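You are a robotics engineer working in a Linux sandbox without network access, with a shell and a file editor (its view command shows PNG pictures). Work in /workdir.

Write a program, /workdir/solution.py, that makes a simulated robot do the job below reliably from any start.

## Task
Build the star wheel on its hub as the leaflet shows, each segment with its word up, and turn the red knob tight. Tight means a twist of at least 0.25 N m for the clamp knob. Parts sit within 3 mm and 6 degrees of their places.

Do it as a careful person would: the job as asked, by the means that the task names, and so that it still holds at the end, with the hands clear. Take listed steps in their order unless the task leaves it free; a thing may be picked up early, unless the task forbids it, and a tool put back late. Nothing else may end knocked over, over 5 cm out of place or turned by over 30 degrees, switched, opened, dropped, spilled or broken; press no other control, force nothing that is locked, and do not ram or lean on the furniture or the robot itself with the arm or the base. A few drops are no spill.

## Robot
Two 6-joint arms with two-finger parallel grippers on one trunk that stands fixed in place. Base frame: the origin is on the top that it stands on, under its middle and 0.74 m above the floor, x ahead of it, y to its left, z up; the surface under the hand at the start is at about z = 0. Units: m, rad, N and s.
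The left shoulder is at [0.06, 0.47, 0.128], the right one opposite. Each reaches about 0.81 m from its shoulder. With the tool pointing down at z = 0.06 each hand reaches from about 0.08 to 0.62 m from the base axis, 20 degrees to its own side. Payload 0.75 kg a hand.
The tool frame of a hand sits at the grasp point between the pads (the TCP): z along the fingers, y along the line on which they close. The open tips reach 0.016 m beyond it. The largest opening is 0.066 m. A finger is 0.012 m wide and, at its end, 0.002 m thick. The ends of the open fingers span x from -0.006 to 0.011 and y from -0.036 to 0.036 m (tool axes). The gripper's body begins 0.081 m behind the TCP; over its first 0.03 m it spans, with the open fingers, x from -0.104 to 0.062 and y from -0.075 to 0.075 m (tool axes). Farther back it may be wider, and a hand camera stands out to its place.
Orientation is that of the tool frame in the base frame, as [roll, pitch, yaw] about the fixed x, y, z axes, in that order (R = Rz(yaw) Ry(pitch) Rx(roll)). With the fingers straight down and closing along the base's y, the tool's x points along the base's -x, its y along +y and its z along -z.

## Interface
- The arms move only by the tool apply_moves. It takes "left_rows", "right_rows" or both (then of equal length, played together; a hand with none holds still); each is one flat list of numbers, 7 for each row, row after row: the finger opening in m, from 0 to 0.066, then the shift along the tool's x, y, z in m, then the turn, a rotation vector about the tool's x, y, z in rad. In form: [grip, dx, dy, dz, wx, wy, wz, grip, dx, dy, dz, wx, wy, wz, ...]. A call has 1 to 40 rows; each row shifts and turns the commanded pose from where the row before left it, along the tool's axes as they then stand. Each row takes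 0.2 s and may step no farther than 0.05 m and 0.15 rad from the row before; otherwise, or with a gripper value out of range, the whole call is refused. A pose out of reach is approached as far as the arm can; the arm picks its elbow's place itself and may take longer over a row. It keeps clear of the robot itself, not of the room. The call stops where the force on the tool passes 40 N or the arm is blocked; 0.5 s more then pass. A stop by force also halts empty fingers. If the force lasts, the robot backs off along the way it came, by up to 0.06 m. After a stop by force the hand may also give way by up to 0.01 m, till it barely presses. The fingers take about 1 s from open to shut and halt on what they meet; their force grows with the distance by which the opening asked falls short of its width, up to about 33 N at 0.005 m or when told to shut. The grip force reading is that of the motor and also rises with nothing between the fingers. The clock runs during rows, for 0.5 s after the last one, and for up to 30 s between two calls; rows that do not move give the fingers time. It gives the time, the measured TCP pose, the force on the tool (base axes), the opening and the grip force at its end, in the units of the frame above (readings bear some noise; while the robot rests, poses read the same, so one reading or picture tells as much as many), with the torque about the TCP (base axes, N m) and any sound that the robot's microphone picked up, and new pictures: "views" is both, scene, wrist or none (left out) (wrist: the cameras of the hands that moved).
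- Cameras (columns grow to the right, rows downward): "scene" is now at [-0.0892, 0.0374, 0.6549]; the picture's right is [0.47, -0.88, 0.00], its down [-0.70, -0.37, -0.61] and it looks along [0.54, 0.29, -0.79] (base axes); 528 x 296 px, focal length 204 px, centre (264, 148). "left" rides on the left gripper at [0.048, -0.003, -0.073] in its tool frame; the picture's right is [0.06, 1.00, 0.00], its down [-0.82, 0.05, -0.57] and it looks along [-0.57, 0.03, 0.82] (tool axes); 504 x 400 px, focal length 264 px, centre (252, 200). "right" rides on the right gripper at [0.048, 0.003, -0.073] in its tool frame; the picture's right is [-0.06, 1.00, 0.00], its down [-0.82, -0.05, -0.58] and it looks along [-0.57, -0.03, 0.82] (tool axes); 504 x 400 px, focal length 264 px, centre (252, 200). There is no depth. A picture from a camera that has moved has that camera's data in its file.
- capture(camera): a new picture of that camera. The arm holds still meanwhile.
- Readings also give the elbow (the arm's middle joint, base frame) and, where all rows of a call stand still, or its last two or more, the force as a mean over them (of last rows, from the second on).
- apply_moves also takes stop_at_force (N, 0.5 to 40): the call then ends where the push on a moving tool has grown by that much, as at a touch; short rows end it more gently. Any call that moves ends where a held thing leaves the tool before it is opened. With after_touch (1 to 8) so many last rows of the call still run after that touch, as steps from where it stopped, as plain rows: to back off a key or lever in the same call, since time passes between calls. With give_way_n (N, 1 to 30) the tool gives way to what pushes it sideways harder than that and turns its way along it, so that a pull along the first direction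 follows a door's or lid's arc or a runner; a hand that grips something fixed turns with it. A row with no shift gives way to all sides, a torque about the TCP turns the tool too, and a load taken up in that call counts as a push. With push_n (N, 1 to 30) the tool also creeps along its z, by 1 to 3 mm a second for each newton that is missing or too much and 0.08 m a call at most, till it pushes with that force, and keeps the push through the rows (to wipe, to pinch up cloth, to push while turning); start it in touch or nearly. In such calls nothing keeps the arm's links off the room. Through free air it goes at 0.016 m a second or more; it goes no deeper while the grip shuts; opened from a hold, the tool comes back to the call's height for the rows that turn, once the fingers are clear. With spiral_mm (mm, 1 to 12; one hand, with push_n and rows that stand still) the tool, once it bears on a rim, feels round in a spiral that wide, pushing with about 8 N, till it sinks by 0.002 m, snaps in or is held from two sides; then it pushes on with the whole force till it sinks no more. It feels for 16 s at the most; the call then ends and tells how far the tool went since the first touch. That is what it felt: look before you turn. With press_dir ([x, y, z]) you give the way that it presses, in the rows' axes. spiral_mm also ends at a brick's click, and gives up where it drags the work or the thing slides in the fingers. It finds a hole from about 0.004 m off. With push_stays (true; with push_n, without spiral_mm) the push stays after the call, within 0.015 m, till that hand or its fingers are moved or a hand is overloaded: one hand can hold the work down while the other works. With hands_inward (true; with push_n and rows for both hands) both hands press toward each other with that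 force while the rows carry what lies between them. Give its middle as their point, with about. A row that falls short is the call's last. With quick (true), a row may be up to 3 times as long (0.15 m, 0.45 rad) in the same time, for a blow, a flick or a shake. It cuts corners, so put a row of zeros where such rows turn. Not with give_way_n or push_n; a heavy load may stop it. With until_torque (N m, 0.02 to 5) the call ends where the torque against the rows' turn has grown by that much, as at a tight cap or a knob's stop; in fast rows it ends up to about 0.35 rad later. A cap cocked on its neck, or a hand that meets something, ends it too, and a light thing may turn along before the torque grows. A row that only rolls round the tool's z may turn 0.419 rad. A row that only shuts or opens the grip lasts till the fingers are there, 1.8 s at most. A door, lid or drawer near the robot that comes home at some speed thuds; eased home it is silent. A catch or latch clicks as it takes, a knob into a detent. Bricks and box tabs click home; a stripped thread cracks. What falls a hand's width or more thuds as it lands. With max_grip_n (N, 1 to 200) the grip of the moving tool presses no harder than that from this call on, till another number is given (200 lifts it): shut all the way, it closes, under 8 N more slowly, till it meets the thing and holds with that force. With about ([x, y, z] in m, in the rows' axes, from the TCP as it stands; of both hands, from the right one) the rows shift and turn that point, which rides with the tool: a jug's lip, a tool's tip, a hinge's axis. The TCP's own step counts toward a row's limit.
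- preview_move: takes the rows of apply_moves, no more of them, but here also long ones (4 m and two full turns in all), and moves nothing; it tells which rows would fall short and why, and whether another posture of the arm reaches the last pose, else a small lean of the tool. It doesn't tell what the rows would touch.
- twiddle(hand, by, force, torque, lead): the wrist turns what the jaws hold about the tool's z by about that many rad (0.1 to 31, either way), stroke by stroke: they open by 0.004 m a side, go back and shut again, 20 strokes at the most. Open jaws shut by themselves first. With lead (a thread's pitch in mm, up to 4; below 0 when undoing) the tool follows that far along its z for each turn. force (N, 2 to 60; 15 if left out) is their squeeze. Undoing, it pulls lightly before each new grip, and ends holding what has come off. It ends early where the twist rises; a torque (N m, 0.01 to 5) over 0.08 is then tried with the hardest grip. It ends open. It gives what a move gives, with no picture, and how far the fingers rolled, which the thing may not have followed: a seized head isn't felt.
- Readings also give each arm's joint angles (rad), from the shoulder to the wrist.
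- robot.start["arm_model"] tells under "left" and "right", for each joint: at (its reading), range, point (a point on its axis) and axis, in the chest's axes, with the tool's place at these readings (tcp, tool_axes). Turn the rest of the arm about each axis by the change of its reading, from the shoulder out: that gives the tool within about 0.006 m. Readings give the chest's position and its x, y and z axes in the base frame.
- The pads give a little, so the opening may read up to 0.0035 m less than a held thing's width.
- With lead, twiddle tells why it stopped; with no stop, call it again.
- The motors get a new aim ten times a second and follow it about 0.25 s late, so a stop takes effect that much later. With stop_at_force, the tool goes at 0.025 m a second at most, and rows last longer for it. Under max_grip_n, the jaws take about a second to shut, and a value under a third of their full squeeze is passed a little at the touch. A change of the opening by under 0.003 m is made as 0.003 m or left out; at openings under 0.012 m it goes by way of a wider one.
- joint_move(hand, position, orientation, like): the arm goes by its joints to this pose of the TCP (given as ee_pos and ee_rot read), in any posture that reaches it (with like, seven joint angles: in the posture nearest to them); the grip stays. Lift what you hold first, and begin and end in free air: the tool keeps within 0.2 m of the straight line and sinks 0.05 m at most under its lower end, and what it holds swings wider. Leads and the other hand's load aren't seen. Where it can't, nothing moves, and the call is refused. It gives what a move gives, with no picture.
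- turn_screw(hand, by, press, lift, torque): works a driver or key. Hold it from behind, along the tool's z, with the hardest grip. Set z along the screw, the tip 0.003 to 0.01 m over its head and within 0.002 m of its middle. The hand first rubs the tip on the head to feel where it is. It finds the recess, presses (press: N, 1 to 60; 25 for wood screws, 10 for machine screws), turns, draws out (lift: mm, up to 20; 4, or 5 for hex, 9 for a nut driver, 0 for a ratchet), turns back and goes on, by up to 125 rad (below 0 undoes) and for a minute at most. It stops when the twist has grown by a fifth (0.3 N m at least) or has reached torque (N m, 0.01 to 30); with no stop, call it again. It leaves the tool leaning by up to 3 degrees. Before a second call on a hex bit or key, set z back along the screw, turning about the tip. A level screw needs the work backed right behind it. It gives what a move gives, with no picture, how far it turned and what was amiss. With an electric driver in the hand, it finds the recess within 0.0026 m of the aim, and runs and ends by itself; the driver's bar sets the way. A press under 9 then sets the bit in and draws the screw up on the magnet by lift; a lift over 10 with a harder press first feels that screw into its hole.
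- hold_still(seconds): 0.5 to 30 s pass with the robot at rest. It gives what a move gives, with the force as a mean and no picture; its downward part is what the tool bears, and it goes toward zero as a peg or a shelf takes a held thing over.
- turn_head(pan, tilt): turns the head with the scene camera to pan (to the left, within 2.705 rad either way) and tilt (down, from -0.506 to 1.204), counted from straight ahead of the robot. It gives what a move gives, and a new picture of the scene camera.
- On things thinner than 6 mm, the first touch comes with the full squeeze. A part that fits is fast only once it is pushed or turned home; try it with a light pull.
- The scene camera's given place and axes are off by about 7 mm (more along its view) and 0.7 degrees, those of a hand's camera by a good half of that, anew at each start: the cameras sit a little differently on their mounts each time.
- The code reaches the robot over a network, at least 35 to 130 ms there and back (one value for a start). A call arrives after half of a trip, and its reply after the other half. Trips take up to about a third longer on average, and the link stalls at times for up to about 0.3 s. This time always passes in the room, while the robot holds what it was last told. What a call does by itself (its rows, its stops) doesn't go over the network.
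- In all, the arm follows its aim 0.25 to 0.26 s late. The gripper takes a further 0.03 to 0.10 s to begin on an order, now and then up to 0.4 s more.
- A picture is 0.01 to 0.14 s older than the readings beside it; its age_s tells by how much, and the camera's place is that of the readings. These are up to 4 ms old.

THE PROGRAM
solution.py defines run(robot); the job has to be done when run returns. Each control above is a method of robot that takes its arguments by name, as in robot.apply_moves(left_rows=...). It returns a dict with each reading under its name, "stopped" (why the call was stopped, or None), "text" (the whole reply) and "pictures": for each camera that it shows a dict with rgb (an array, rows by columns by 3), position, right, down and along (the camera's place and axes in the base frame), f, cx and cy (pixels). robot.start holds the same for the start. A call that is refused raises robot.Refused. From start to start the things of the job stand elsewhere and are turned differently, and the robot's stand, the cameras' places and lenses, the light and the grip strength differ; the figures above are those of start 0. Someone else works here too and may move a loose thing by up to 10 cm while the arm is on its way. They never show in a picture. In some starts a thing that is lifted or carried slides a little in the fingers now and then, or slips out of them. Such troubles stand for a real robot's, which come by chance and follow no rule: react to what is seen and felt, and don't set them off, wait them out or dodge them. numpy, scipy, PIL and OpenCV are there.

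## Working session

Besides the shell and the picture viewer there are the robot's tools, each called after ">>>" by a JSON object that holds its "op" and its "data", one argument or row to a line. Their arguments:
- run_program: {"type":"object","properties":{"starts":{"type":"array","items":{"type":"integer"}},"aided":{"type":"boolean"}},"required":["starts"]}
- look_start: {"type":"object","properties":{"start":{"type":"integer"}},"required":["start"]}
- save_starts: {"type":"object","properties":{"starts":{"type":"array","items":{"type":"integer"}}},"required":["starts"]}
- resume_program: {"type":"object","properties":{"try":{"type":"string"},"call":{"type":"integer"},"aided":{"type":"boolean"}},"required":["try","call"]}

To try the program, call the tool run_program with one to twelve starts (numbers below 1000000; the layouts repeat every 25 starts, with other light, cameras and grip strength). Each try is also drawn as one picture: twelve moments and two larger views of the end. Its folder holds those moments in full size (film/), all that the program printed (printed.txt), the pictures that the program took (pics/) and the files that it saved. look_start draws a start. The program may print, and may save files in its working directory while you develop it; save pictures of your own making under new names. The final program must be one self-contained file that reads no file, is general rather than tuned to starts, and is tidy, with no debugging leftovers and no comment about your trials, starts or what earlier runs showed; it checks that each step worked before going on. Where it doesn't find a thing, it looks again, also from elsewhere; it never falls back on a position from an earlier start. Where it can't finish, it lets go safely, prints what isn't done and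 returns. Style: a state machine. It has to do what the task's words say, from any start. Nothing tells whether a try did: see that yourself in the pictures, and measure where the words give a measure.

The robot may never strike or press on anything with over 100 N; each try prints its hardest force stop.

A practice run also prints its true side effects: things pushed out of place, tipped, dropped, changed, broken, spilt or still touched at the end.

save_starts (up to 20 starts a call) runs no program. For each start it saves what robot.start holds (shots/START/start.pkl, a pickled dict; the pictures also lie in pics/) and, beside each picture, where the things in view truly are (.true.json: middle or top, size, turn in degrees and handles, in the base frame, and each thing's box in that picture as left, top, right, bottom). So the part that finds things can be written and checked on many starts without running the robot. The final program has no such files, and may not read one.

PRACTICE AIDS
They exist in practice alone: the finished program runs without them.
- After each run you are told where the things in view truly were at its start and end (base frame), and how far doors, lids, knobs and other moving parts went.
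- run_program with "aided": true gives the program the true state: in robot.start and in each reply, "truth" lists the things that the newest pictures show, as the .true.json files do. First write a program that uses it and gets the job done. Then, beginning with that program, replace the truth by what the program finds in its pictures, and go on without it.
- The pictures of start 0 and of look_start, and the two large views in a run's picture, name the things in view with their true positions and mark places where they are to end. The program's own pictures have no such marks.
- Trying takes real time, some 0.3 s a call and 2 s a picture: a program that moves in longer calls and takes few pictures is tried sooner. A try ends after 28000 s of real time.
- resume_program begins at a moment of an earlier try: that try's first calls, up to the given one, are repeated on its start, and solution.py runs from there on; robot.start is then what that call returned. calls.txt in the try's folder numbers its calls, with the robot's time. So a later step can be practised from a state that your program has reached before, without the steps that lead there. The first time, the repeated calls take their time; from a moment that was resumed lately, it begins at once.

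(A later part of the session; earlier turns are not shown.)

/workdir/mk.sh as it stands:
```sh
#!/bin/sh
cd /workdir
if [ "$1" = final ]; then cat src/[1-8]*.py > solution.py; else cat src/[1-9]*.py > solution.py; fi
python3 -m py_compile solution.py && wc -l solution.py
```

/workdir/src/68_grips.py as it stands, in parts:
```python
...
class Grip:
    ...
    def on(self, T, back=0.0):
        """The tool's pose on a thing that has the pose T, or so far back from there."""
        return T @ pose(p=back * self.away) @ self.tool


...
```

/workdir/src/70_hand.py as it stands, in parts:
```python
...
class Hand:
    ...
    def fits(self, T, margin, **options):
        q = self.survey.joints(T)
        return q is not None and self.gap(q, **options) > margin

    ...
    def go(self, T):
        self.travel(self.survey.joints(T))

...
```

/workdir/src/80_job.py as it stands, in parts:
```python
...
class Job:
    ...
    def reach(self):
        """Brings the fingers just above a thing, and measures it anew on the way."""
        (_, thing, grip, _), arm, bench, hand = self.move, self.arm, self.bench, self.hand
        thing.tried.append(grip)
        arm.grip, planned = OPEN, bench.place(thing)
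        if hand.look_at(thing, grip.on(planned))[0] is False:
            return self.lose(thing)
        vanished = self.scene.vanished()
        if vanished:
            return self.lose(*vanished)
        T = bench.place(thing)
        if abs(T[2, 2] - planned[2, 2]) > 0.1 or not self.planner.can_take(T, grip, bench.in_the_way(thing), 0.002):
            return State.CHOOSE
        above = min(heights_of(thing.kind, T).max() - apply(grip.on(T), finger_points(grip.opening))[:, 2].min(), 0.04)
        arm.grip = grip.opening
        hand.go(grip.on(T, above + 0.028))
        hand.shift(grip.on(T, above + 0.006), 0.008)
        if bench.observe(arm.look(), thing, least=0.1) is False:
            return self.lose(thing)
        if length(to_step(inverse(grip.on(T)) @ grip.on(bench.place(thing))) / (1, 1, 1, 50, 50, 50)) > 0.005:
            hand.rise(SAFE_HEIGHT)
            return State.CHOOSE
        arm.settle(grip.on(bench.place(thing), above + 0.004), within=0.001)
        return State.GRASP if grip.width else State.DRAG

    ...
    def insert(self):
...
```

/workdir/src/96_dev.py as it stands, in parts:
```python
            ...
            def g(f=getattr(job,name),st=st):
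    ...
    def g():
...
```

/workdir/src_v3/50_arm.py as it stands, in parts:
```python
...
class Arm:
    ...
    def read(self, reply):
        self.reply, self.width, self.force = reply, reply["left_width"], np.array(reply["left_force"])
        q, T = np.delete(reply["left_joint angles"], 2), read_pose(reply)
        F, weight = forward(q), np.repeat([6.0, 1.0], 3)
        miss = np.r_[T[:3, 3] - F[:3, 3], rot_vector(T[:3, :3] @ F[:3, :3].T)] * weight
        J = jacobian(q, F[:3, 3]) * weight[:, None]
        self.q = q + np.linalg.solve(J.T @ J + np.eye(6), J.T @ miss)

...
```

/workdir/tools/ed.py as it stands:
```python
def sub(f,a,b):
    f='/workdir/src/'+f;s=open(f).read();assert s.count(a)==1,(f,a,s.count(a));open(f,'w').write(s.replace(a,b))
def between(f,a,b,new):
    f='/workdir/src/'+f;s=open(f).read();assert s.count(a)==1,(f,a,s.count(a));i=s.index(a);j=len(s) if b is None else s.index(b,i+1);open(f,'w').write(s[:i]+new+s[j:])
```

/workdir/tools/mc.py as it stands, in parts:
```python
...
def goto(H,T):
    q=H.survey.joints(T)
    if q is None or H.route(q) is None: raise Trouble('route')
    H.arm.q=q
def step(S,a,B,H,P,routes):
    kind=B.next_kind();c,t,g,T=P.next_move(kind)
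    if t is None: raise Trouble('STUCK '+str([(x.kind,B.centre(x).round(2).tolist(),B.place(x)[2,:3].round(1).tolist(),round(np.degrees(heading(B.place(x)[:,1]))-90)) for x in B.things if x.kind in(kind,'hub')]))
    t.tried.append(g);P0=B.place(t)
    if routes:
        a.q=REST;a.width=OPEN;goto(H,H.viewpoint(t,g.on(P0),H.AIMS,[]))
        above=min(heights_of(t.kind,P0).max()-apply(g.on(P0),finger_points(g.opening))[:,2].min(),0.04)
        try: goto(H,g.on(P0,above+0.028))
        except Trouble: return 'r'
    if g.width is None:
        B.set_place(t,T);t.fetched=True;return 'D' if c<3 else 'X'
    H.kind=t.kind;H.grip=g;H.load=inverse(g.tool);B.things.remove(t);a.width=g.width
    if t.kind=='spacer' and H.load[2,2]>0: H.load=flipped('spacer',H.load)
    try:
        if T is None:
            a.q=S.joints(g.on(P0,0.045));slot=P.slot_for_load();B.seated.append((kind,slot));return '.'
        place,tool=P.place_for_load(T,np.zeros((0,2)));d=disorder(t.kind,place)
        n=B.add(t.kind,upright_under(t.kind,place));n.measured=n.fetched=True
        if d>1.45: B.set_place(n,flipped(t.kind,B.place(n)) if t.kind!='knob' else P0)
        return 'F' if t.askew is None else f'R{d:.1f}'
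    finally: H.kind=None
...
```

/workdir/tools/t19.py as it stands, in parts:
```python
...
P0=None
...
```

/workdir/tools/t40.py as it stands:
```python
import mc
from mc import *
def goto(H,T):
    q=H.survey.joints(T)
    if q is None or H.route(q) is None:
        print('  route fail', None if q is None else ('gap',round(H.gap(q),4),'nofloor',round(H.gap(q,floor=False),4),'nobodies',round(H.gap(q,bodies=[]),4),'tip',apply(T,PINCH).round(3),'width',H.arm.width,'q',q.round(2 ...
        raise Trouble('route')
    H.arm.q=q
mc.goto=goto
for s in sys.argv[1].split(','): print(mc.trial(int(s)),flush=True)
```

```bash
cd /workdir; timeout 550 python3 tools/t40.py 3,22,10,79,146 2>&1 | cut -c1-220 | awk 'NR<=30'
```

```text
  route fail ('gap', np.float64(-0.0), 'nofloor', np.float64(0.028), 'nobodies', np.float64(-0.0), 'tip', array([ 0.433, -0.098,  0.043]), 'width', 0.066, 'q', array([ 1.  ,  0.85,  0.91, -0.05,  0.76,  0.08]))
  route fail ('gap', np.float64(-0.0), 'nofloor', np.float64(0.028), 'nobodies', np.float64(-0.0), 'tip', array([ 0.433, -0.098,  0.043]), 'width', 0.066, 'q', array([ 1.08,  0.92,  0.77, -0.37,  0.93,  0.68]))
  route fail ('gap', np.float64(-0.0), 'nofloor', np.float64(0.028), 'nobodies', np.float64(-0.0), 'tip', array([ 0.433, -0.098,  0.043]), 'width', 0.066, 'q', array([ 1.09,  0.89,  0.84, -0.39,  0.89, -2.44]))
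3 move white n=8 [ 0.43 -0.1   0.01] [0. 0. 1.] rrrF..
  route fail ('gap', np.float64(-0.0), 'nofloor', np.float64(0.0287), 'nobodies', np.float64(-0.0), 'tip', array([ 0.285, -0.053,  0.04 ]), 'width', 0.066, 'q', array([ 1.16,  0.89,  0.72, -0.  ,  1.52,  1.23]))
  route fail ('gap', np.float64(-0.0), 'nofloor', np.float64(0.029), 'nobodies', np.float64(-0.0), 'tip', array([ 0.286, -0.053,  0.041]), 'width', 0.066, 'q', array([ 1.22,  0.83,  0.85, -0.17,  1.42,  1.32]))
  route fail ('gap', np.float64(-0.0), 'nofloor', np.float64(0.0287), 'nobodies', np.float64(-0.0), 'tip', array([ 0.285, -0.053,  0.04 ]), 'width', 0.066, 'q', array([ 1.17,  0.87,  0.75, -0.  ,  1.51, -1.9 ]))
  route fail ('gap', np.float64(-0.0), 'nofloor', np.float64(0.0292), 'nobodies', np.float64(-0.0), 'tip', array([ 0.287, -0.053,  0.042]), 'width', 0.066, 'q', array([ 1.28,  0.79,  0.95, -0.35,  1.34,  1.43]))
  route fail ('gap', np.float64(-0.0), 'nofloor', np.float64(0.0287), 'nobodies', np.float64(-0.0), 'tip', array([ 0.285, -0.053,  0.04 ]), 'width', 0.066, 'q', array([ 1.16,  0.89,  0.72, -0.  ,  1.52,  1.23]))
  route fail ('gap', np.float64(-0.0), 'nofloor', np.float64(0.029), 'nobodies', np.float64(-0.0), 'tip', array([ 0.286, -0.053,  0.041]), 'width', 0.066, 'q', array([ 1.23,  0.81,  0.87, -0.17,  1.4 , -1.81]))
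  route fail ('gap', np.float64(-0.0), 'nofloor', np.float64(0.029), 'nobodies', np.float64(-0.0), 'tip', array([ 0.283, -0.053,  0.041]), 'width', 0.066, 'q', array([ 1.11,  0.96,  0.59,  0.16,  1.65, -1.95]))
  route fail ('gap', np.float64(-0.0), 'nofloor', np.float64(0.029), 'nobodies', np.float64(-0.0), 'tip', array([ 0.286, -0.053,  0.041]), 'width', 0.066, 'q', array([ 1.22,  0.83,  0.85, -0.17,  1.42,  1.32]))
  route fail ('gap', np.float64(-0.0), 'nofloor', np.float64(0.0292), 'nobodies', np.float64(-0.0), 'tip', array([ 0.287, -0.053,  0.042]), 'width', 0.066, 'q', array([ 1.3 ,  0.78,  0.96, -0.35,  1.33, -1.7 ]))
  route fail ('gap', np.float64(-0.0), 'nofloor', np.float64(0.0287), 'nobodies', np.float64(-0.0), 'tip', array([ 0.285, -0.053,  0.04 ]), 'width', 0.066, 'q', array([ 1.17,  0.87,  0.75, -0.  ,  1.51, -1.9 ]))
  route fail ('gap', np.float64(-0.0), 'nofloor', np.float64(0.0292), 'nobodies', np.float64(-0.0), 'tip', array([ 0.287, -0.053,  0.042]), 'width', 0.066, 'q', array([ 1.28,  0.79,  0.95, -0.35,  1.34,  1.43]))
  route fail ('gap', np.float64(-0.0), 'nofloor', np.float64(0.0287), 'nobodies', np.float64(-0.0), 'tip', array([ 0.285, -0.053,  0.04 ]), 'width', 0.066, 'q', array([ 1.16,  0.89,  0.72, -0.  ,  1.52,  1.23]))
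  route fail ('gap', np.float64(-0.0), 'nofloor', np.float64(0.029), 'nobodies', np.float64(-0.0), 'tip', array([ 0.286, -0.053,  0.041]), 'width', 0.066, 'q', array([ 1.23,  0.81,  0.87, -0.17,  1.4 , -1.81]))
  route fail ('gap', np.float64(-0.0), 'nofloor', np.float64(0.029), 'nobodies', np.float64(-0.0), 'tip', array([ 0.283, -0.053,  0.041]), 'width', 0.066, 'q', array([ 1.11,  0.96,  0.59,  0.16,  1.65, -1.95]))
22 drop white n=7 [ 0.3  -0.05  0.01] [0. 0. 1.] rrrrrrrrrrrrrrF.F..
  route fail None
  route fail None
10 drop white n=7 [0.29 0.08 0.03] [ 0.9 -0.5  0. ] rrR0.1.F..
  route fail None
  route fail None
79 drop green n=1 [0.46 0.29 0.03] [0.9 0.5 0. ] rrR0.1.......F..
  route fail None
146 drop white n=8 [ 0.45 -0.    0.03] [-1.   0.1 -0. ] rR1.6R1.7R1.4..
```

```bash
cd /workdir; python3 - <<'EOF'
import sys; sys.path.insert(0,'tools')
from ed import *
sub('80_job.py',"""        hand.go(grip.on(T, above + 0.028))
""","""        hand.go(max((grip.on(T, above + back) for back in (0.028, 0.04, 0.01)), key=lambda tool: hand.fits(tool, 0.003)))
""")
s=open('tools/mc.py').read()
s=s.replace("goto(H,g.on(P0,above+0.028))","goto(H,max((g.on(P0, above + back) for back in (0.028, 0.04, 0.01)), key=lambda tool: H.fits(tool, 0.003)))")
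open('tools/mc.py','w').write(s)
EOF
./mk.sh; (timeout 560 python3 tools/mc.py 3,22,10,79,146,2,129,153,160 2>&1 | cut -c1-150) & (timeout 560 python3 tools/mc.py 0,4,13,14,17,18,26,33,197 2>&1 | cut -c1-150 > /tmp/e2.txt); wait; cat /tmp/e2.txt
```

```text
2410 solution.py
3 move white n=8 [ 0.43 -0.1   0.01] [0. 0. 1.] D..
22 drop white n=7 [ 0.3  -0.05  0.01] [0. 0. 1.] .F..
10 drop white n=7 [0.29 0.08 0.03] [ 0.9 -0.5  0. ] R0.4.F..
79 drop green n=1 [0.46 0.29 0.03] [0.9 0.5 0. ] R0.1.......F..
146 drop white n=8 [ 0.45 -0.    0.03] [-1.   0.1 -0. ] R1.6R1.4..
2 move white n=8 [ 0.42 -0.05  0.01] [0. 0. 1.] F..
129 drop spacer n=5 [0.3  0.26 0.01] [0. 0. 1.] ...F..
153 drop white n=6 [0.26 0.14 0.03] [ 0.9 -0.5  0. ] R0.1..D..
160 drop green n=0 [0.34 0.31 0.03] [0.9 0.5 0. ] R0.1..F......F..
0 drop white n=8 [0.38 0.14 0.01] [-0.  0. -1.] R1.5R1.4..
4 drop white n=7 [0.34 0.23 0.01] [-0.  0. -1.] R1.2.F..
13 drop white n=8 [0.49 0.13 0.01] [ 0.  0. -1.] R1.2..
14 drop green n=1 [0.48 0.29 0.03] [-1.   0.1  0. ] R1.6R1.6R1.2.......D..
17 drop white n=7 [ 0.34 -0.01  0.03] [-1.  -0.1 -0. ] R1.6R1.6R1.2.F..
18 drop white n=8 [ 0.49 -0.02  0.01] [ 0.  0. -1.] R1.2..
26 drop white n=8 [0.53 0.11 0.01] [ 0.  0. -1.] R2.1R1.2..
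33 drop white n=8 [0.43 0.12 0.03] [-1.  -0.1 -0. ] R1.6R1.7R1.2..
197 drop knob n=9 [0.32 0.15 0.02] [-0.9 -0.  -0.3] R0.3.
```

```bash
cd /workdir; cat src/95_debug.py src/96_dev.py; cat tools/tr.sh; ls; ls tries 2>/dev/null | tail -3
```

```text
import pickle, time
np.set_printoptions(precision=4, suppress=True, linewidth=200)
LOG = []
class Logged:
    def __init__(s, robot): s._r = robot; s.start = robot.start; s.Refused = robot.Refused; LOG.append(('start', {}, robot.start))
    def __getattr__(s, name):
        f = getattr(s._r, name)
        def g(**kw):
            r = f(**kw); LOG.append((name, kw, r)); return r
        return g
def kind_of(n):
    for k,v in(('green star','green'),('white star','white'),('spacer','spacer'),('wheel hub','hub'),('clamp','knob')):
        if k in n: return v
def truepose(t):
    k=kind_of(t['name']);y=np.radians(t['yaw']-(0 if k=='knob' else 90));off={'green':.0411,'white':.0411,'spacer':.0306}.get(k,0)
    return flat(t['centre'][0]-off*np.cos(y),t['centre'][1]-off*np.sin(y),y,t['foot_top_z'][0])
def extra(r): return [l for l in r['text'].split('\n') if not l.startswith(('clock','left_','right_','chest','head','left joints allow','right joints allow','taken','stops so'))]
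def latest_truth():
    for n,kw,r in LOG[::-1]:
        if r.get('truth'): return [(kind_of(t['name']),t['centre'],t['yaw'],t['tilt']) for t in r['truth'] if kind_of(t['name'])]
    return []
import builtins, copy
TRACE=open('trace.txt','w');BRIEF=[];FAILS=[];FINDS=[]
def print(*a):
    builtins.print(*a,file=TRACE,flush=True)
    s=' '.join(map(str,a))
    if not s.startswith((' ','[')): BRIEF.append(f'{len(LOG)}: {s[:110]}')
def trace(job):
    for st in State:
        name=st.name.lower()
        if hasattr(job,name):
            def g(f=getattr(job,name),st=st):
                t0=time.process_time();n0=len(LOG)
                try:
                    r=f();return r
                except Exception as e:
                    if not isinstance(e,Trouble):
                        import traceback;print('BUG',traceback.format_exc()[-600:])
                    raise
                finally:
                    if st is not State.CHOOSE or time.process_time()-t0>1.5:
                        x=''
                        if st.name in ('GRASP','DRAG'): x=f'{job.move.thing.kind} askew {None if job.move.thing.askew is None else job.move.thing.askew[2].round(3)} cost {job.move.cost:.2f} fetch {job.move.place is not None} w {job.arm.width} slide {None if job.hand.kind is None else (to_step(job.hand.grip.tool@job.hand.load)*1000).round(0)}'
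                        if st in (State.INSPECT,State.SEARCH): x=' '.join((t.kind[0].upper() if t.measured else t.kind[0])+'*'*(t.askew is not None) for t in job.bench.things)
                        if st is State.CALIBRATE: x=f'{(np.sqrt(np.diag(job.survey.covariance)[12:15])*1000).round(1)} {(job.survey.errors*1000).round(0)} doubt {job.room.doubt}'
                        print(f"[{n0}] t={job.arm.reply['clock']:.0f} cpu={time.process_time()-t0:.1f} {st.name} {x}")
            setattr(job,name,g)
    observe=job.bench.observe
    def watched(view,thing,*a,**k):
        S,B=job.survey,job.bench
        snap=(len(LOG)-1,S.errors.copy(),list(S.places),list(S.sightings),S.covariance.copy(),[dict(vars(t),tried=[]) for t in B.things],list(B.seated),B.things.index(thing),view.joints,view.free,a,k)
        r=observe(view,thing,*a,**k)
        if r is False: FAILS.append(snap);print('    observe failed',len(FAILS)-1,len(LOG)-1,thing.kind,snap[5][snap[7]]['measured'])
        return r
    job.bench.observe=watched
    locate=Finder.locate
    def spy(self,xy):
        T=locate(self,xy);FINDS.append((self.kind,[(v.picture_index,v.camera,v.free) for v in self.views],self.bodies,xy,T));return T
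    Finder.locate=spy
    look=job.arm.look
    def look2():
        v=look();v.picture_index=len(LOG)-1;return v
    job.arm.look=look2
DROP_RATE=0.0
def saboteur(job):
    rng=np.random.default_rng(int(abs(job.robot.start['pictures']['scene']['position'][0])*1e6)%100000+SEED)
    insert=job.insert;done=set()
    def g():
        hand,arm,bench=job.hand,job.arm,job.bench
        key=len(bench.seated)
        if key not in done and hand.kind in DROP_KINDS:
            done.add(key)
            if rng.random()<DROP_RATE:
                for _ in range(200):
                    a,b=middle(hand.kind,job.origin)[:2],bench.centre(bench.hub)[:2]
                    xy=a+(b-a)*rng.uniform(0,1.0)+rng.normal(size=2)*0.015
                    T=over(hand.kind,hand.load,hand_pose((0,0,0),rng.uniform(-PI,PI),rng.normal()*0.5,rng.normal()*0.25),xy)
                    T=moved(T,dz=rng.uniform(0.05,0.17))
                    if hand.fits(T,0.022) and xy[1]>0.03: break
                hand.go(T);w=arm.width
                print('DROP',hand.kind,middle(hand.kind,T@hand.load).round(3))
                arm.set_grip(min(OPEN,w+0.012));arm.set_grip(0.0)
                raise Trouble('dropped on purpose')
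        return insert()
    job.insert=g
SEED=0;DROP_KINDS=SEAT
def run(robot):
    robot=Logged(robot);job=Job(robot);saboteur(job);trace(job)
    try: job.run()
    finally:
        for i,(n,kw,r) in enumerate(LOG):
            e=[l for l in extra(r) if l and n!='start' and 'torque grew' not in l and 'changed by as much' not in l]
            if e: print('  note',i,n,e)
        builtins.print('\n'.join(BRIEF[:6]+BRIEF[6:][-4:]))
        pickle.dump(LOG,open('log.pkl','wb'))
        pickle.dump(FAILS,open('fails.pkl','wb'));pickle.dump(FINDS,open('finds.pkl','wb'))
        pickle.dump((job.survey.errors,job.survey.places,job.bench.seated),open('state.pkl','wb'))
#!/bin/sh
# brief trace
grep -v -E "^    (word|enter|then|seen \(|stroke|askew|observe failed)|REACH|VERIFY|INSERT $|RECOVER|dropped on purpose" /workdir/runs/$1/trace.txt | sed -e 's/np.float64//g' -e 's/cpu=0\.. //' | cut -c1-${2:-130}
__pycache__
exp
mk.sh
pics
runs
shots
solution.py
src
src_v0
src_v1
src_v2
src_v3
start0
tools
view
```

>>> {"op": "run_program", "data": {
  "starts": [4,113,115,124,101,106],
  "aided": true
}}

```text
start 4: the program ran to its end; ended at 806 s after 601 calls; force stops 0; side effects: none; picture: runs/027_start4/film.png
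truly, at the start (base frame, m): star wheel hub middle [0.139, 0.335, 0.046], turned -53.0 degrees; green star segment middle [0.308, 0.481, 0.007], turned -98.0 degrees; spacer block middle [0.318, 0.01, 0.014], turned 102.0 degrees; white star segment middle [0.214, -0.045, 0.006], turned -54.0 degrees; green star segment middle [0.468, 0.311, 0.007], turned -33.0 degrees; spacer block middle [0.319, 0.342, 0.014], turned 18.0 degrees; white star segment middle [0.363, 0.157, 0.006], turned -95.0 degrees; green star segment middle [0.519, 0.509, 0.007], turned 85.0 degrees; spacer block middle [0.343, 0.269, 0.014], turned 174.0 degrees; white star segment middle [0.46, -0.026, 0.006], turned -39.0 degrees; clamp knob middle [0.488, 0.183, 0.018], turned -148.0 degrees; solenoid coil middle [0.396, -0.268, 0.015], turned -90.0 degrees; valve island leaflet middle [0.666, -0.452, 0.133], turned -90.0 degrees; blue valve middle [0.292, -0.268, 0.013], turned -90.0 degrees; fittings block middle [0.432, -0.698, 0.01], turned -90.0 degrees; solenoid coil middle [0.396, -0.208, 0.015], turned -90.0 degrees
truly, at the end (base frame, m): star wheel hub middle [0.23, 0.26, 0.046], turned -47.0 degrees; green star segment middle [0.2, 0.232, 0.029], turned -47.0 degrees; white star segment middle [0.269, 0.248, 0.07], turned 72.0 degrees; green star segment middle [0.269, 0.248, 0.029], turned 73.0 degrees; white star segment middle [0.2, 0.232, 0.07], turned -47.0 degrees; white star segment middle [0.221, 0.299, 0.07], turned -167.0 degrees; clamp knob middle [0.23, 0.26, 0.094], turned -155.0 degrees; solenoid coil middle [0.396, -0.268, 0.015], turned -90.0 degrees; valve island leaflet middle [0.666, -0.452, 0.133], turned -90.0 degrees; blue valve middle [0.292,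 -0.268, 0.013], turned -90.0 degrees; fittings block middle [0.432, -0.698, 0.01], turned -90.0 degrees; solenoid coil middle [0.396, -0.208, 0.015], turned -90.0 degrees; red valve middle [0.292, -0.208, 0.013], turned -90.0 degrees; solenoid coil middle [0.396, -0.148, 0.015], turned -90.0 degrees; green valve middle [0.292, -0.148, 0.013], turned -90.0 degrees
87: The green segment is no longer where it was.
388: INSERT: a move ended early: stopped in row 12 (left hand): the held thing left the tool; the commanded pose is
602: The star wheel is built and its knob is tight.

start 113: the program ran to its end; ended at 751 s after 573 calls; force stops 0; side effects: none; picture: runs/027_start113/film.png
truly, at the start (base frame, m): star wheel hub middle [0.319, 0.331, 0.046], turned 31.0 degrees; green star segment middle [0.317, 0.532, 0.007], turned -173.0 degrees; spacer block middle [0.416, 0.082, 0.014], turned 160.0 degrees; white star segment middle [0.237, 0.119, 0.006], turned -105.0 degrees; green star segment middle [0.151, 0.28, 0.007], turned -111.0 degrees; spacer block middle [0.199, 0.433, 0.014], turned 125.0 degrees; white star segment middle [0.274, -0.025, 0.006], turned 9.0 degrees; green star segment middle [0.471, 0.559, 0.007], turned -21.0 degrees; spacer block middle [0.511, 0.231, 0.014], turned 70.0 degrees; white star segment middle [0.508, 0.108, 0.006], turned -83.0 degrees; clamp knob middle [0.484, 0.384, 0.018], turned 39.0 degrees; fittings block middle [0.432, -0.648, 0.01], turned -90.0 degrees; pressure gauge middle [0.46, -0.683, 0.039], turned -90.0 degrees; valve island leaflet middle [0.666, -0.402, 0.133], turned -90.0 degrees; solenoid coil middle [0.396, -0.218, 0.015], turned -90.0 degrees; blue valve middle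 [0.292, -0.218, 0.013], turned -90.0 degrees
truly, at the end (base frame, m): star wheel hub middle [0.318, 0.333, 0.046], turned 36.0 degrees; white star segment middle [0.278, 0.329, 0.07], turned -84.0 degrees; green star segment middle [0.278, 0.329, 0.029], turned -84.0 degrees; white star segment middle [0.342, 0.3, 0.07], turned 36.0 degrees; green star segment middle [0.342, 0.3, 0.029], turned 36.0 degrees; white star segment middle [0.335, 0.37, 0.07], turned 156.0 degrees; clamp knob middle [0.318, 0.333, 0.094], turned 49.0 degrees; fittings block middle [0.432, -0.648, 0.01], turned -90.0 degrees; pressure gauge middle [0.46, -0.683, 0.039], turned -90.0 degrees; valve island leaflet middle [0.666, -0.402, 0.133], turned -90.0 degrees; solenoid coil middle [0.396, -0.218, 0.015], turned -90.0 degrees; blue valve middle [0.292, -0.218, 0.013], turned -90.0 degrees; solenoid coil middle [0.396, -0.158, 0.015], turned -90.0 degrees; red valve middle [0.292, -0.158, 0.013], turned -90.0 degrees; solenoid coil middle [0.396, -0.098, 0.015], turned -90.0 degrees; green valve middle [0.292, -0.098, 0.013], turned -90.0 degrees
574: The star wheel is built and its knob is tight.

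start 115: the program ran to its end; ended at 771 s after 577 calls; force stops 0; side effects: none; picture: runs/027_start115/film.png
truly, at the start (base frame, m): star wheel hub middle [0.393, 0.185, 0.046], turned -111.0 degrees; green star segment middle [0.285, 0.493, 0.007], turned -9.0 degrees; spacer block middle [0.169, 0.208, 0.014], turned -37.0 degrees; white star segment middle [0.136, 0.076, 0.006], turned 164.0 degrees; green star segment middle [0.379, 0.356, 0.007], turned 151.0 degrees; spacer block middle [0.277, 0.241, 0.014], turned -170.0 degrees; white star segment middle [0.341, 0.023, 0.006], turned -98.0 degrees; green star segment middle [0.508, 0.474, 0.007], turned -89.0 degrees; spacer block middle [0.51, 0.263, 0.014], turned -37.0 degrees; white star segment middle [0.472, 0.009, 0.006], turned -110.0 degrees; clamp knob middle [0.515, 0.157, 0.018], turned -121.0 degrees; solenoid coil middle [0.396, -0.268, 0.015], turned -90.0 degrees; valve island leaflet middle [0.666, -0.452, 0.133], turned -90.0 degrees; blue valve middle [0.292, -0.268, 0.013], turned -90.0 degrees; fittings block middle [0.432, -0.698, 0.01], turned -90.0 degrees; pressure gauge middle [0.46, -0.733, 0.039], turned -90.0 degrees
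truly, at the end (base frame, m): star wheel hub middle [0.391, 0.187, 0.046], turned -108.0 degrees; green star segment middle [0.399, 0.147, 0.029], turned 12.0 degrees; white star segment middle [0.352, 0.2, 0.07], turned -108.0 degrees; white star segment middle [0.399, 0.147, 0.07], turned 12.0 degrees; green star segment middle [0.352, 0.2, 0.029], turned -108.0 degrees; white star segment middle [0.421, 0.215, 0.07], turned 132.0 degrees; clamp knob middle [0.391, 0.187, 0.094], turned -156.0 degrees; solenoid coil middle [0.396, -0.268, 0.015], turned -90.0 degrees; valve island leaflet middle [0.666, -0.452, 0.133], turned -90.0 degrees; blue valve middle [0.292, -0.268, 0.013], turned -90.0 degrees; fittings block middle [0.432, -0.698, 0.01], turned -90.0 degrees; pressure gauge middle [0.46, -0.733, 0.039], turned -90.0 degrees; solenoid coil middle [0.396, -0.208, 0.015], turned -90.0 degrees; red valve middle [0.292, -0.208, 0.013], turned -90.0 degrees; solenoid coil middle [0.396, -0.148, 0.015], turned -90.0 degrees; green valve middle [0.292, -0.148, 0.013], turned -90.0 degrees
360: GRASP: lifting was stopped
578: The star wheel is built and its knob is tight.

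start 124: the program ran to its end; ended at 782 s after 588 calls; force stops 0; side effects: none; picture: runs/027_start124/film.png
truly, at the start (base frame, m): star wheel hub middle [0.379, 0.22, 0.046], turned 160.0 degrees; green star segment middle [0.255, 0.479, 0.007], turned -31.0 degrees; spacer block middle [0.262, 0.137, 0.014], turned -125.0 degrees; white star segment middle [0.156, 0.136, 0.006], turned -94.0 degrees; green star segment middle [0.396, 0.437, 0.007], turned -92.0 degrees; spacer block middle [0.207, 0.262, 0.014], turned 109.0 degrees; white star segment middle [0.355, -0.023, 0.006], turned -122.0 degrees; green star segment middle [0.488, 0.473, 0.007], turned -93.0 degrees; spacer block middle [0.51, 0.241, 0.014], turned 74.0 degrees; white star segment middle [0.531, -0.057, 0.006], turned 95.0 degrees; clamp knob middle [0.516, 0.124, 0.018], turned 97.0 degrees; solenoid coil middle [0.396, -0.268, 0.015], turned -90.0 degrees; valve island leaflet middle [0.666, -0.452, 0.133], turned -90.0 degrees; blue valve middle [0.292, -0.268, 0.013], turned -90.0 degrees; fittings block middle [0.432, -0.698, 0.01], turned -90.0 degrees; solenoid coil middle [0.396, -0.208, 0.015], turned -90.0 degrees
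truly, at the end (base frame, m): star wheel hub middle [0.378, 0.22, 0.046], turned 164.0 degrees; green star segment middle [0.338, 0.21, 0.029], turned -76.0 degrees; white star segment middle [0.338, 0.21, 0.07], turned -76.0 degrees; white star segment middle [0.389, 0.26, 0.07], turned 164.0 degrees; green star segment middle [0.389, 0.26, 0.029], turned 165.0 degrees; white star segment middle [0.407, 0.191, 0.07], turned 45.0 degrees; clamp knob middle [0.378, 0.22, 0.094], turned 119.0 degrees; solenoid coil middle [0.396, -0.268, 0.015], turned -90.0 degrees; valve island leaflet middle [0.666, -0.452, 0.133], turned -90.0 degrees; blue valve middle [0.292, -0.268, 0.013], turned -90.0 degrees; fittings block middle [0.432, -0.698, 0.01], turned -90.0 degrees; solenoid coil middle [0.396, -0.208, 0.015], turned -90.0 degrees; red valve middle [0.292, -0.208, 0.013], turned -90.0 degrees; solenoid coil middle [0.396, -0.148, 0.015], turned -90.0 degrees; green valve middle [0.292, -0.148, 0.013], turned -90.0 degrees
589: The star wheel is built and its knob is tight.

start 101: the program ran to its end; ended at 852 s after 643 calls; force stops 0; side effects: none; picture: runs/027_start101/film.png
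truly, at the start (base frame, m): star wheel hub middle [0.472, 0.271, 0.046], turned 118.0 degrees; green star segment middle [0.202, 0.491, 0.007], turned -106.0 degrees; spacer block middle [0.167, 0.222, 0.014], turned -118.0 degrees; white star segment middle [0.203, 0.099, 0.006], turned -170.0 degrees; green star segment middle [0.3, 0.293, 0.007], turned -95.0 degrees; spacer block middle [0.419, 0.386, 0.014], turned -31.0 degrees; white star segment middle [0.362, 0.001, 0.006], turned -77.0 degrees; green star segment middle [0.405, 0.49, 0.007], turned -20.0 degrees; spacer block middle [0.176, 0.33, 0.014], turned -166.0 degrees; white star segment middle [0.491, -0.017, 0.006], turned 82.0 degrees; clamp knob middle [0.391, 0.147, 0.018], turned 101.0 degrees; green valve middle [0.292, -0.147, 0.013], turned -90.0 degrees; solenoid coil middle [0.396, -0.147, 0.015], turned -90.0 degrees; red valve middle [0.292, -0.207, 0.013], turned -90.0 degrees; solenoid coil middle [0.396, -0.207, 0.015], turned -90.0 degrees; blue valve middle [0.292, -0.267, 0.013], turned -90.0 degrees
truly, at the end (base frame, m): star wheel hub middle [0.47, 0.269, 0.046], turned 123.0 degrees; white star segment middle [0.434, 0.287, 0.07], turned -117.0 degrees; green star segment middle [0.434, 0.287, 0.029], turned -117.0 degrees; white star segment middle [0.473, 0.228, 0.07], turned 4.0 degrees; green star segment middle [0.473, 0.228, 0.029], turned 3.0 degrees; white star segment middle [0.505, 0.291, 0.07], turned 124.0 degrees; clamp knob middle [0.47, 0.269, 0.094], turned 75.0 degrees; blue valve middle [0.292, -0.267, 0.013], turned -90.0 degrees; solenoid coil middle [0.396, -0.267, 0.015], turned -90.0 degrees; red valve middle [0.292, -0.207, 0.013], turned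 -90.0 degrees; fittings block middle [0.432, -0.697, 0.01], turned -90.0 degrees; solenoid coil middle [0.396, -0.207, 0.015], turned -90.0 degrees; green valve middle [0.292, -0.147, 0.013], turned -90.0 degrees; valve island leaflet middle [0.666, -0.452, 0.133], turned -90.0 degrees; solenoid coil middle [0.396, -0.147, 0.015], turned -90.0 degrees
41: The knob is no longer where it was.
644: The star wheel is built and its knob is tight.

start 106: the program ran to its end; ended at 763 s after 565 calls; force stops 0; side effects: none; picture: runs/027_start106/film.png
truly, at the start (base frame, m): star wheel hub middle [0.351, 0.222, 0.046], turned -9.0 degrees; green star segment middle [0.253, 0.435, 0.007], turned 81.0 degrees; spacer block middle [0.227, 0.169, 0.014], turned 175.0 degrees; white star segment middle [0.27, 0.018, 0.006], turned -59.0 degrees; green star segment middle [0.368, 0.392, 0.007], turned -111.0 degrees; spacer block middle [0.186, 0.231, 0.014], turned -21.0 degrees; white star segment middle [0.384, 0.007, 0.006], turned -93.0 degrees; green star segment middle [0.488, 0.449, 0.007], turned -79.0 degrees; spacer block middle [0.483, 0.263, 0.014], turned -169.0 degrees; white star segment middle [0.488, -0.019, 0.006], turned -104.0 degrees; clamp knob middle [0.476, 0.153, 0.018], turned 157.0 degrees; solenoid coil middle [0.396, -0.268, 0.015], turned -90.0 degrees; valve island leaflet middle [0.666, -0.452, 0.133], turned -90.0 degrees; blue valve middle [0.292, -0.268, 0.013], turned -90.0 degrees; fittings block middle [0.432, -0.698, 0.01], turned -90.0 degrees; pressure gauge middle [0.46, -0.733, 0.039], turned -90.0 degrees
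truly, at the end (base frame, m): star wheel hub middle [0.301, 0.256, 0.046], turned -8.0 degrees; green star segment middle [0.295, 0.215, 0.029], turned -8.0 degrees; white star segment middle [0.295, 0.215, 0.07], turned -8.0 degrees; white star segment middle [0.268, 0.281, 0.07], turned -128.0 degrees; green star segment middle [0.269, 0.281, 0.029], turned -128.0 degrees; white star segment middle [0.338, 0.272, 0.07], turned 112.0 degrees; clamp knob middle [0.301, 0.256, 0.094], turned 124.0 degrees; solenoid coil middle [0.396, -0.268, 0.015], turned -90.0 degrees; valve island leaflet middle [0.666, -0.452, 0.133], turned -90.0 degrees; blue valve middle [0.292, -0.268, 0.013], turned -90.0 degrees; fittings block middle [0.432, -0.698, 0.01], turned -90.0 degrees; pressure gauge middle [0.46, -0.733, 0.039], turned -90.0 degrees; solenoid coil middle [0.396, -0.208, 0.015], turned -90.0 degrees; red valve middle [0.292, -0.208, 0.013], turned -90.0 degrees; solenoid coil middle [0.396, -0.148, 0.015], turned -90.0 degrees; green valve middle [0.292, -0.148, 0.013], turned -90.0 degrees
566: The star wheel is built and its knob is tight.
```

```bash
cd /workdir; tools/tr.sh 027_start106 150 | head -30; echo; tools/tr.sh 027_start115 150 | sed -n '18,40p'
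```

```text
[1] t=4 PREPARE 
[5] t=5 SEARCH g g g s w k s s h w w
[7] t=8 INSPECT G g g s w k s s h w w
[9] t=11 INSPECT G G G s w k s s h w w
[11] t=17 INSPECT G G G s w K S s h W w
[13] t=20 INSPECT G G G S W K S S h W w
    located hub 0.88 [0.2949 0.2571 0.0301] [-0.0015 -0.0003  1.    ]
[15] t=44 cpu=5.6 INSPECT G G G S W K S S H W w
[25] t=53 INSPECT G G G S W K S S H W W
[27] t=68 cpu=1.0 CALIBRATE [0.4 0.3 0.5] [ 0. -4.  1. -4. 41. 20.  0.  4. -1. 35.  8. -0.  3. -3.  3.  3.  4.  0.] doubt 0.006
[42] t=80 GRASP green askew None cost 0.00 fetch False w 0.035 slide [-2.  0.  0. -0.  3. -4.]
[78] t=115 GRASP green askew None cost 0.00 fetch False w 0.0339 slide [-1.  0. -1. -6.  1. -6.]
[118] t=161 GRASP green askew None cost 0.30 fetch False w 0.0339 slide [ 1. -0. -0. -2.  3. -1.]
[159] t=212 GRASP spacer askew None cost 0.00 fetch False w 0.0263 slide [ 0.  1. -0. -1. -5. -4.]
[202] t=257 GRASP spacer askew None cost 0.00 fetch False w 0.0266 slide [  0.   2.   1.   6.  -0. -24.]
[235] t=293 GRASP spacer askew None cost 0.00 fetch False w 0.0263 slide [  0.   1.   2.   4.   5. -63.]
[278] t=348 GRASP white askew None cost 0.00 fetch False w 0.0512 slide [-1.  1.  1. -1.  2. -7.]
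[321] t=391 GRASP white askew None cost 0.00 fetch False w 0.051 slide [-1.  1.  1.  5. 10. -8.]
[356] t=430 GRASP white askew None cost 0.35 fetch False w 0.0521 slide [-1.  0. -0. -0.  1. -4.]
[398] t=485 GRASP knob askew None cost 0.00 fetch False w 0.04 slide [ 0.  0. -0. 11. -9.  5.]
    knob True ((0.0820486578994643), (0.0))
[429] t=734 cpu=2.5 SCREW 
    twists [0.36 0.37 0.45]
[540] t=755 TIGHTEN 
    knob True ((0.07486475416131724), (0.3333333333333333))
The star wheel is built and its knob is tight.
[563] t=763 cpu=1.0 FINISH 

[277] t=324 GRASP white askew None cost 0.00 fetch False w 0.0513 slide [ -1.  -0.  -0.  -8. -15.   2.]
[317] t=367 GRASP white askew None cost 0.00 fetch False w 0.051 slide [-1. -0. -0. -2. 11.  2.]
[354] t=414 GRASP white askew None cost 0.17 fetch False w 0.0217 slide [ 0. -0.  0.  0.  0.  0.]
GRASP: lifting was stopped
[365] t=427 SEARCH K H w
[368] t=431 INSPECT K H W
[378] t=447 GRASP white askew None cost 0.17 fetch False w 0.0517 slide [-1. -1.  2. -7.  6.  4.]
[411] t=492 GRASP knob askew None cost 0.00 fetch False w 0.04 slide [-2. -1. -2.  2. 13. -4.]
    knob True ((0.08276756849216216), (0.0))
[442] t=736 cpu=2.7 SCREW 
    twists [0.34 0.37 0.45]
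[552] t=762 TIGHTEN 
    knob True ((0.0749706671032312), (0.3333333333333333))
The star wheel is built and its knob is tight.
[575] t=771 cpu=1.5 FINISH 
  note 359 apply_moves ['stopped in row 5 (left hand): the held thing left the tool; the commanded pose is now the measured one']
```

```bash
cd /workdir; cat src/78_fitting.py src/60_bench.py
```

```text
# ---------------------------------------------------------------- work on the hub

KNOB_TURNS = np.arange(6) / 12
THREAD_PITCH, HOLD_DOWN = 0.0015, 25.0


class Fitting:
    """Puts the held part onto the hub's pins or thread."""
    OFFSETS = 0.0014 * np.array([(0, 0), (0, 0), (1, 0), (-1, 0), (0, 1), (0, -1)])
    PRESS_AT = {"green": 0.056, "spacer": 0.034, "white": 0.04}

    def __init__(self, hand, slot):
        self.hand, self.arm, self.bench, self.kind, self.slot = hand, hand.arm, hand.bench, hand.kind, slot

    def part(self, z):
        return self.bench.place(self.bench.hub) @ slot_pose(self.slot, z)

    def tool(self, z, offset=(0, 0)):
        return self.part(z) @ flat(*offset, 0) @ inverse(self.hand.load)

    def point(self):
        """The middle of the part's holes at its underside, in the tool's frame."""
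        return apply(self.hand.load, np.array([0.0 if self.kind == "knob" else HOLES[0][0], 0, 0]))

    def height(self):
        return apply(self.arm.tool, self.point())[2]

    def is_near(self):
        miss = self.arm.miss(self.tool(ENTRY[self.kind] + 0.006), self.point())
        return length(miss[:3]) < 0.012 and length(miss[3:]) < 0.15

    def enter(self, offset):
        """Lowers the holes over the pins in small steps.  Returns whether they went on."""
        arm, point, entry = self.arm, self.point(), ENTRY[self.kind]
        arm.settle(self.tool(entry + 0.003, offset), point)
        for _ in range(25):
            if arm.nudge(arm.correction(arm.miss(self.tool(self.height() - 0.0013, offset), point), point)):
                raise Trouble("lowering the part was stopped")
            if self.height() < max(entry - 0.009, RELEASE[self.kind]) or arm.force[2] > 8:
                break
        print("    enter", round(self.height(), 4), arm.force)
        self.hand.check_load(arm.look())
        print("    then", round(self.height(), 4))
        return self.height() < entry - 0.0045

    def slide_down(self):
        goal, jams = RELEASE[self.kind], 0
        while self.height() > goal + 0.002 and jams < 3:
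            start = self.height()
            if self.hand.shift(self.tool(max(goal, start - 0.018)), 0.004, stop_at_force=14) or self.height() > start - 0.001:
                jams += 1
                print("    jam", self.height(), self.arm.force)
                self.hand.check_load(self.arm.look())
                self.arm.settle(self.tool(self.height() + 0.001), self.point(), tries=3)

    def press_home(self, kind, z):
        """Pushes a part that hangs on the pins at the height z down with the shut fingers."""
        hand, thickness = self.hand, SOLIDS[kind][0].z1
        spot = apply(self.part(thickness), np.array([self.PRESS_AT[kind], 0, 0]))
        tools = (hand_pose(spot, heading(self.part(0)[:, 0]) + turn) for turn in (0, PI, PI / 2, -PI / 2))
        tool = next((T for T in tools if all(hand.fits(moved(T, dz=dz), 0.0, bodies=[], opening=0.002) for dz in (SEAT[kind], 0.11))), None)
        if tool is None:
            raise Trouble("the part can't be pressed down")
        self.arm.grip = 0.0
        hand.go(moved(tool, dz=max(z + 0.02, 0.11)))
        hand.shift(moved(tool, dz=z + 0.004), 0.008, stop_at_force=12)
        hand.shift(moved(tool, dz=SEAT[kind] - 0.002), 0.004, stop_at_force=15)
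        hand.rise(SAFE_HEIGHT)


class KnobTurner:
    """Turns the knob by rolling the wrist, and bears down meanwhile so that the hub doesn't turn along."""
    OPENING, TIP_HEIGHT, LOBE, AXIS = 0.052, 0.0071, PI / 3, np.array([0, 0, PINCH[2]])

    def __init__(self, hand, height, slot):
        self.hand, self.arm, self.height = hand, hand.arm, height
        hub = hand.bench.place(hand.bench.hub)
        self.xy, self.yaw = hub[:2, 3], heading((hub @ slot_pose(slot, 0))[:, 0]) + self.LOBE / 2

    def start_pose(self):
        """The tool's pose on the knob's flats that leaves the longest stroke."""
        tools = [pose(rot_z(self.yaw + k * self.LOBE) @ DOWN, (*self.xy, self.height + self.TIP_HEIGHT + PINCH[2])) for k in range(6)]
        rolls = [(self.hand.survey.joints(T), T) for T in tools]
        rolls = [(q[5], T) for q, T in rolls if q is not None and q[5] < 2.8]
        if not rolls:
            raise Trouble("the knob is out of reach")
        return max(rolls, key=lambda roll: roll[0])[1]

    def approach(self):
        self.arm.grip = self.OPENING
        self.hand.go(moved(self.start_pose(), dz=0.045))
        self.arm.settle(moved(self.start_pose(), dz=0.035), self.AXIS, within=0.001)
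        if self.hand.shift(moved(self.start_pose(), dz=0.004), 0.006, stop_at_force=15):
            raise Trouble("the fingers met the knob on their way down")

    def let_go(self):
        if self.arm.grip == 0:
            self.arm.relax()
            self.yaw = heading(self.arm.tool[:, 0])
            self.arm.set_grip(self.OPENING)

    def grasp(self):
        arm = self.arm
        self.let_go()
        tool = self.start_pose()
        path = [self.hand.survey.joints(moved(T, dz=0.004)) for T in (arm.tool, tool)]
        if any(q is None for q in path) or arm.follow(path):
            raise Trouble("the hand can't turn back")
        arm.settle(tool, self.AXIS, within=0.0008)
        arm.set_grip(0.0)
        if not 0.033 < arm.width < 0.045:
            raise Trouble("the fingers didn't find the knob")
        arm.press(HOLD_DOWN, self.AXIS)

    def stroke(self):
        """Returns whether the twist stopped it."""
        start = self.arm.q[5]
        stop = self.arm.roll(start + 2.8, until_torque=0.25)
        self.height = max(SEAT["knob"], self.height - THREAD_PITCH * (start - self.arm.q[5]) / (2 * PI))
        if stop and "torque" not in stop:
            raise Trouble(f"turning the knob was stopped: {stop}")
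        return bool(stop)

# ---------------------------------------------------------------- what is on the bench

NEEDED = {"hub": 1, "green": 3, "spacer": 3, "white": 3, "knob": 1}
SPOT_HEIGHT = {"hub": 0.025, "green": 0.01, "spacer": 0.018, "white": 0.01, "knob": 0.03}


def slot_pose(slot, z):
    return flat(0, 0, slot * 2 * PI / 3, z)


class Thing:
    """A loose thing.  It is measured once the hand camera has fitted it at its present place.
    While it stands upright on the table, the survey keeps that place; otherwise askew is its pose."""

    def __init__(self, kind, index):
        self.kind, self.index, self.askew, self.measured, self.fetched, self.tried = kind, index, None, False, False, []

    def cost(self, grip):
        """Grips like those that have failed on it cost more."""
        return grip.cost + 0.4 * sum(np.abs(grip.tool - other.tool).max() < 0.05 for other in self.tried)


class Bench:
    """The loose things, and the parts that sit on the hub."""

    def __init__(self, survey):
        self.survey, self.things, self.seated = survey, [], []

    def of_kind(self, kind):
        return [thing for thing in self.things if thing.kind == kind]

    def upright(self, kind):
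        return [thing for thing in self.of_kind(kind) if thing.askew is None]

    @property
    def hub(self):
        return next(iter(self.of_kind("hub")), None)

    def count_seated(self, kind):
        return sum(part == kind for part, _ in self.seated)

    def count_missing(self, kind):
        return NEEDED[kind] - self.count_seated(kind) - len(self.of_kind(kind))

    def next_kind(self):
        """The kind of part that the leaflet asks for now; None once the knob is on."""
        return next((kind for kind in SEAT if self.count_seated(kind) < NEEDED[kind]), None)

    def free_slots(self, kind):
        """A slot is a turn about the hub's axis, in thirds."""
        return [slot for slot in (np.arange(6) / 2 if kind == "knob" else range(3)) if (kind, slot) not in self.seated]

    def place(self, thing):
        return self.survey.places[thing.index] if thing.askew is None else thing.askew

    def set_place(self, thing, T):
        """Takes note of a pose that may or may not be upright on the table."""
        if thing.kind == "spacer" and T[2, 2] < 0:
            T = flipped(thing.kind, T)
        upright = T[2, 2] > np.cos(0.06) and (middle(thing.kind, T) - MIDDLE[thing.kind])[2] < 0.003
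        thing.askew, thing.measured = None if upright else T, True
        if upright:
            self.renew(thing, flat(*T[:2, 3], heading(T[:, 0])))

    def slot_of(self, thing):
        """The free slot of the hub whose pins or thread a thing is on, if any."""
        T = inverse(self.place(self.hub)) @ self.place(thing)
        if thing.kind != self.next_kind() or T[2, 2] < 0.96 or not 0.015 < T[2, 3] < ENTRY[thing.kind]:
            return None
        return next((slot for slot in self.free_slots(thing.kind)
                     if length((middle(thing.kind, T) - middle(thing.kind, slot_pose(slot, 0)))[:2]) < 0.004), None)

    def centre(self, thing):
        return middle(thing.kind, self.place(thing))

    def add(self, kind, T):
        self.things.append(Thing(kind, self.survey.add_place(T)))
        return self.things[-1]

    def add_spot(self, kind, xy):
        return self.add(kind, upright_at(kind, xy, 0))

    def is_double(self, thing):
        return any(other is not thing and other.measured and length(self.centre(other) - self.centre(thing)) < 0.015
                   for other in self.things)

    def renew(self, thing, T=None):
        """Starts a new place for a thing that may have moved."""
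        thing.index = self.survey.add_place(self.place(thing) if T is None else T)

    def members_of(self, kind):
        """The bodies that make up a thing.  The knob turns, so it is left out of the hub's."""
        parts = [(part, slot_pose(slot, SEAT[part])) for part, slot in self.seated if kind == "hub" and part != "knob"]
        return [(kind, IDENTITY)] + parts

    def members(self, thing):
        return self.members_of(thing.kind)

    def bodies(self, skip=None):
        found = [(kind, self.place(thing) @ T) for thing in self.things if thing is not skip for kind, T in self.members(thing)]
        return found if skip is self.hub and skip else found + self.knob_bodies()

    def in_the_way(self, thing):
        """What the fingers have to keep clear of to take a thing."""
        return self.bodies(thing) + [(kind, self.place(thing) @ T) for kind, T in self.members(thing)[1:]] + self.knob_bodies()

    def knob_bodies(self):
        """A knob on the hub may be anywhere on its thread, so it is taken to be at both ends."""
        ends = ((0, SEAT["knob"]), (0.25, KNOB_START)) if self.hub and self.count_seated("knob") else ()
        return [("knob", self.place(self.hub) @ slot_pose(slot, z)) for slot, z in ends]

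    def visible_share(self, view, members, T, others):
        """How much of some bodies, at the world pose T, a view shows."""
        to_camera = inverse(view.camera)
        shown = view.visible_edges(members, to_camera @ T, [(kind, to_camera @ B) for kind, B in others])[0]
        return len(shown) / max(len(view.visible_edges(members, to_camera @ T, framed=False)[0]), 1)

    def observe(self, view, thing, extra=(), least=0.3):
        """Measures a thing in a hand picture.  True: done.  False: it isn't there.  None: the picture can't tell."""
        view.camera = self.survey.tool(view.joints) @ self.survey.mount()
        members, others = self.members(thing), self.bodies(thing) + list(extra)
        if length(self.centre(thing) - view.camera[:3, 3]) > 0.36:
            return None
        if self.visible_share(view, members, self.place(thing), others) < (least if thing.measured else 0.7):
            return None
        others = [(kind, inverse(view.camera) @ B) for kind, B in others + self.knob_bodies() * (thing is self.hub)]
        found = self.find_upright(view, thing, others) if thing.askew is None else self.refit_askew(view, thing, others)
        if found and thing.kind in SEGMENTS:
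            T = inverse(view.camera) @ self.place(thing)
            if shows_word(view, thing.kind, T, others) is bool(inverse(T)[2, 3] < 0):
                self.set_place(thing, flipped(thing.kind, self.place(thing)))
        return found

    def find_upright(self, view, thing, others):
        first = self.refit(view, thing, others, 30) if thing.measured else False
        if first is not False:
            return first
        old = thing.index
        self.renew(thing, self.hunt(view, thing))
        found = self.refit(view, thing, others, 60)
        if found:
            thing.measured = True
        else:
            thing.index = old
        return found if found or not thing.measured else False

    def refit_askew(self, view, thing, others):
        fit = view.fit(self.members(thing), inverse(view.camera) @ thing.askew, loose_spread(thing.kind, 0.002, 0.03), others, 7)
        print("    askew", thing.kind, fit.hits, fit.count, to_step(inverse(thing.askew) @ view.camera @ fit.T))
        found = fit.verdict(30, 0.58)
        if found:
            self.set_place(thing, view.camera @ fit.T)
        return found

    def hunt(self, view, thing):
        """The best match near a thing's place, at any turn."""
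        kind, members = thing.kind, self.members(thing)
        yaws = np.arange(0, 2 * PI if len(members) > 1 else PERIOD[kind], PI / 30)
        found = view.sweep(members, [upright_at(kind, self.centre(thing)[:2], yaw) for yaw in yaws], 0.036, 0.003)[1]
        yaws = heading(found[:, 0]) + np.linspace(-0.08, 0.08, 7)
        return view.sweep(members, [upright_at(kind, middle(kind, found)[:2], yaw) for yaw in yaws], 0.004, 0.001)[1]

    def height_on_hub(self, view, kind, slots):
        """How high a picture shows a part on the hub's pins or thread, and its slot; None if it shows none."""
        hub = inverse(view.camera) @ self.place(self.hub)
        others = [(part, hub @ T) for part, T in self.members(self.hub)]
        best = (0, None)
        for z, slot in itertools.product(np.arange(SEAT[kind], ENTRY[kind] + 0.002, 0.003), slots):
            guess = hub @ slot_pose(slot, z)
            fit = view.fit([(kind, IDENTITY)], guess, spread((0.0008, 0.0008, 0.002), 0.02), others, 4)
            found = middle(kind, inverse(hub) @ fit.T)
            if fit.share > max(best[0], 0.68) and fit.hits > 25 and length((found - middle(kind, slot_pose(slot, z)))[:2]) < 0.002:
                best = (fit.share + 0.05, (found[2] - MIDDLE[kind][2], slot))
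        return best[1]

    def refit(self, view, thing, others, hits):
        guess, doubt = self.survey.predict(view.joints, thing.index)
        known = np.minimum(np.sqrt(np.diag(doubt)), [0.004] * 3 + [0.05] * 3) / np.sqrt(np.diag(doubt))
        loose = doubt * np.outer(known, known) + spread((0.002, 0.002, 0.0005), (0.003, 0.003, 0.04))
        fit = view.fit(self.members(thing), guess, loose, others, 7)
        if not fit.verdict(hits):
            return fit.verdict(hits)
        miss = to_step(inverse(guess) @ fit.measured)
        if miss @ np.linalg.solve(np.eye(6) + fit.information @ doubt, fit.information) @ miss > 30:
            found = view.camera @ fit.T
            self.renew(thing, flat(*found[:2, 3], heading(found[:, 0])))
        self.survey.add_sighting(view.joints, thing.index, fit)
        self.survey.solve()
        return True
```

```bash
cd /workdir; cp -r src src_v4; sed -i 's/^DROP_RATE=.*/DROP_RATE=0.5/; s/^SEED=[0-9]*/SEED=11/' src/96_dev.py; ./mk.sh
```

```text
2410 solution.py
```

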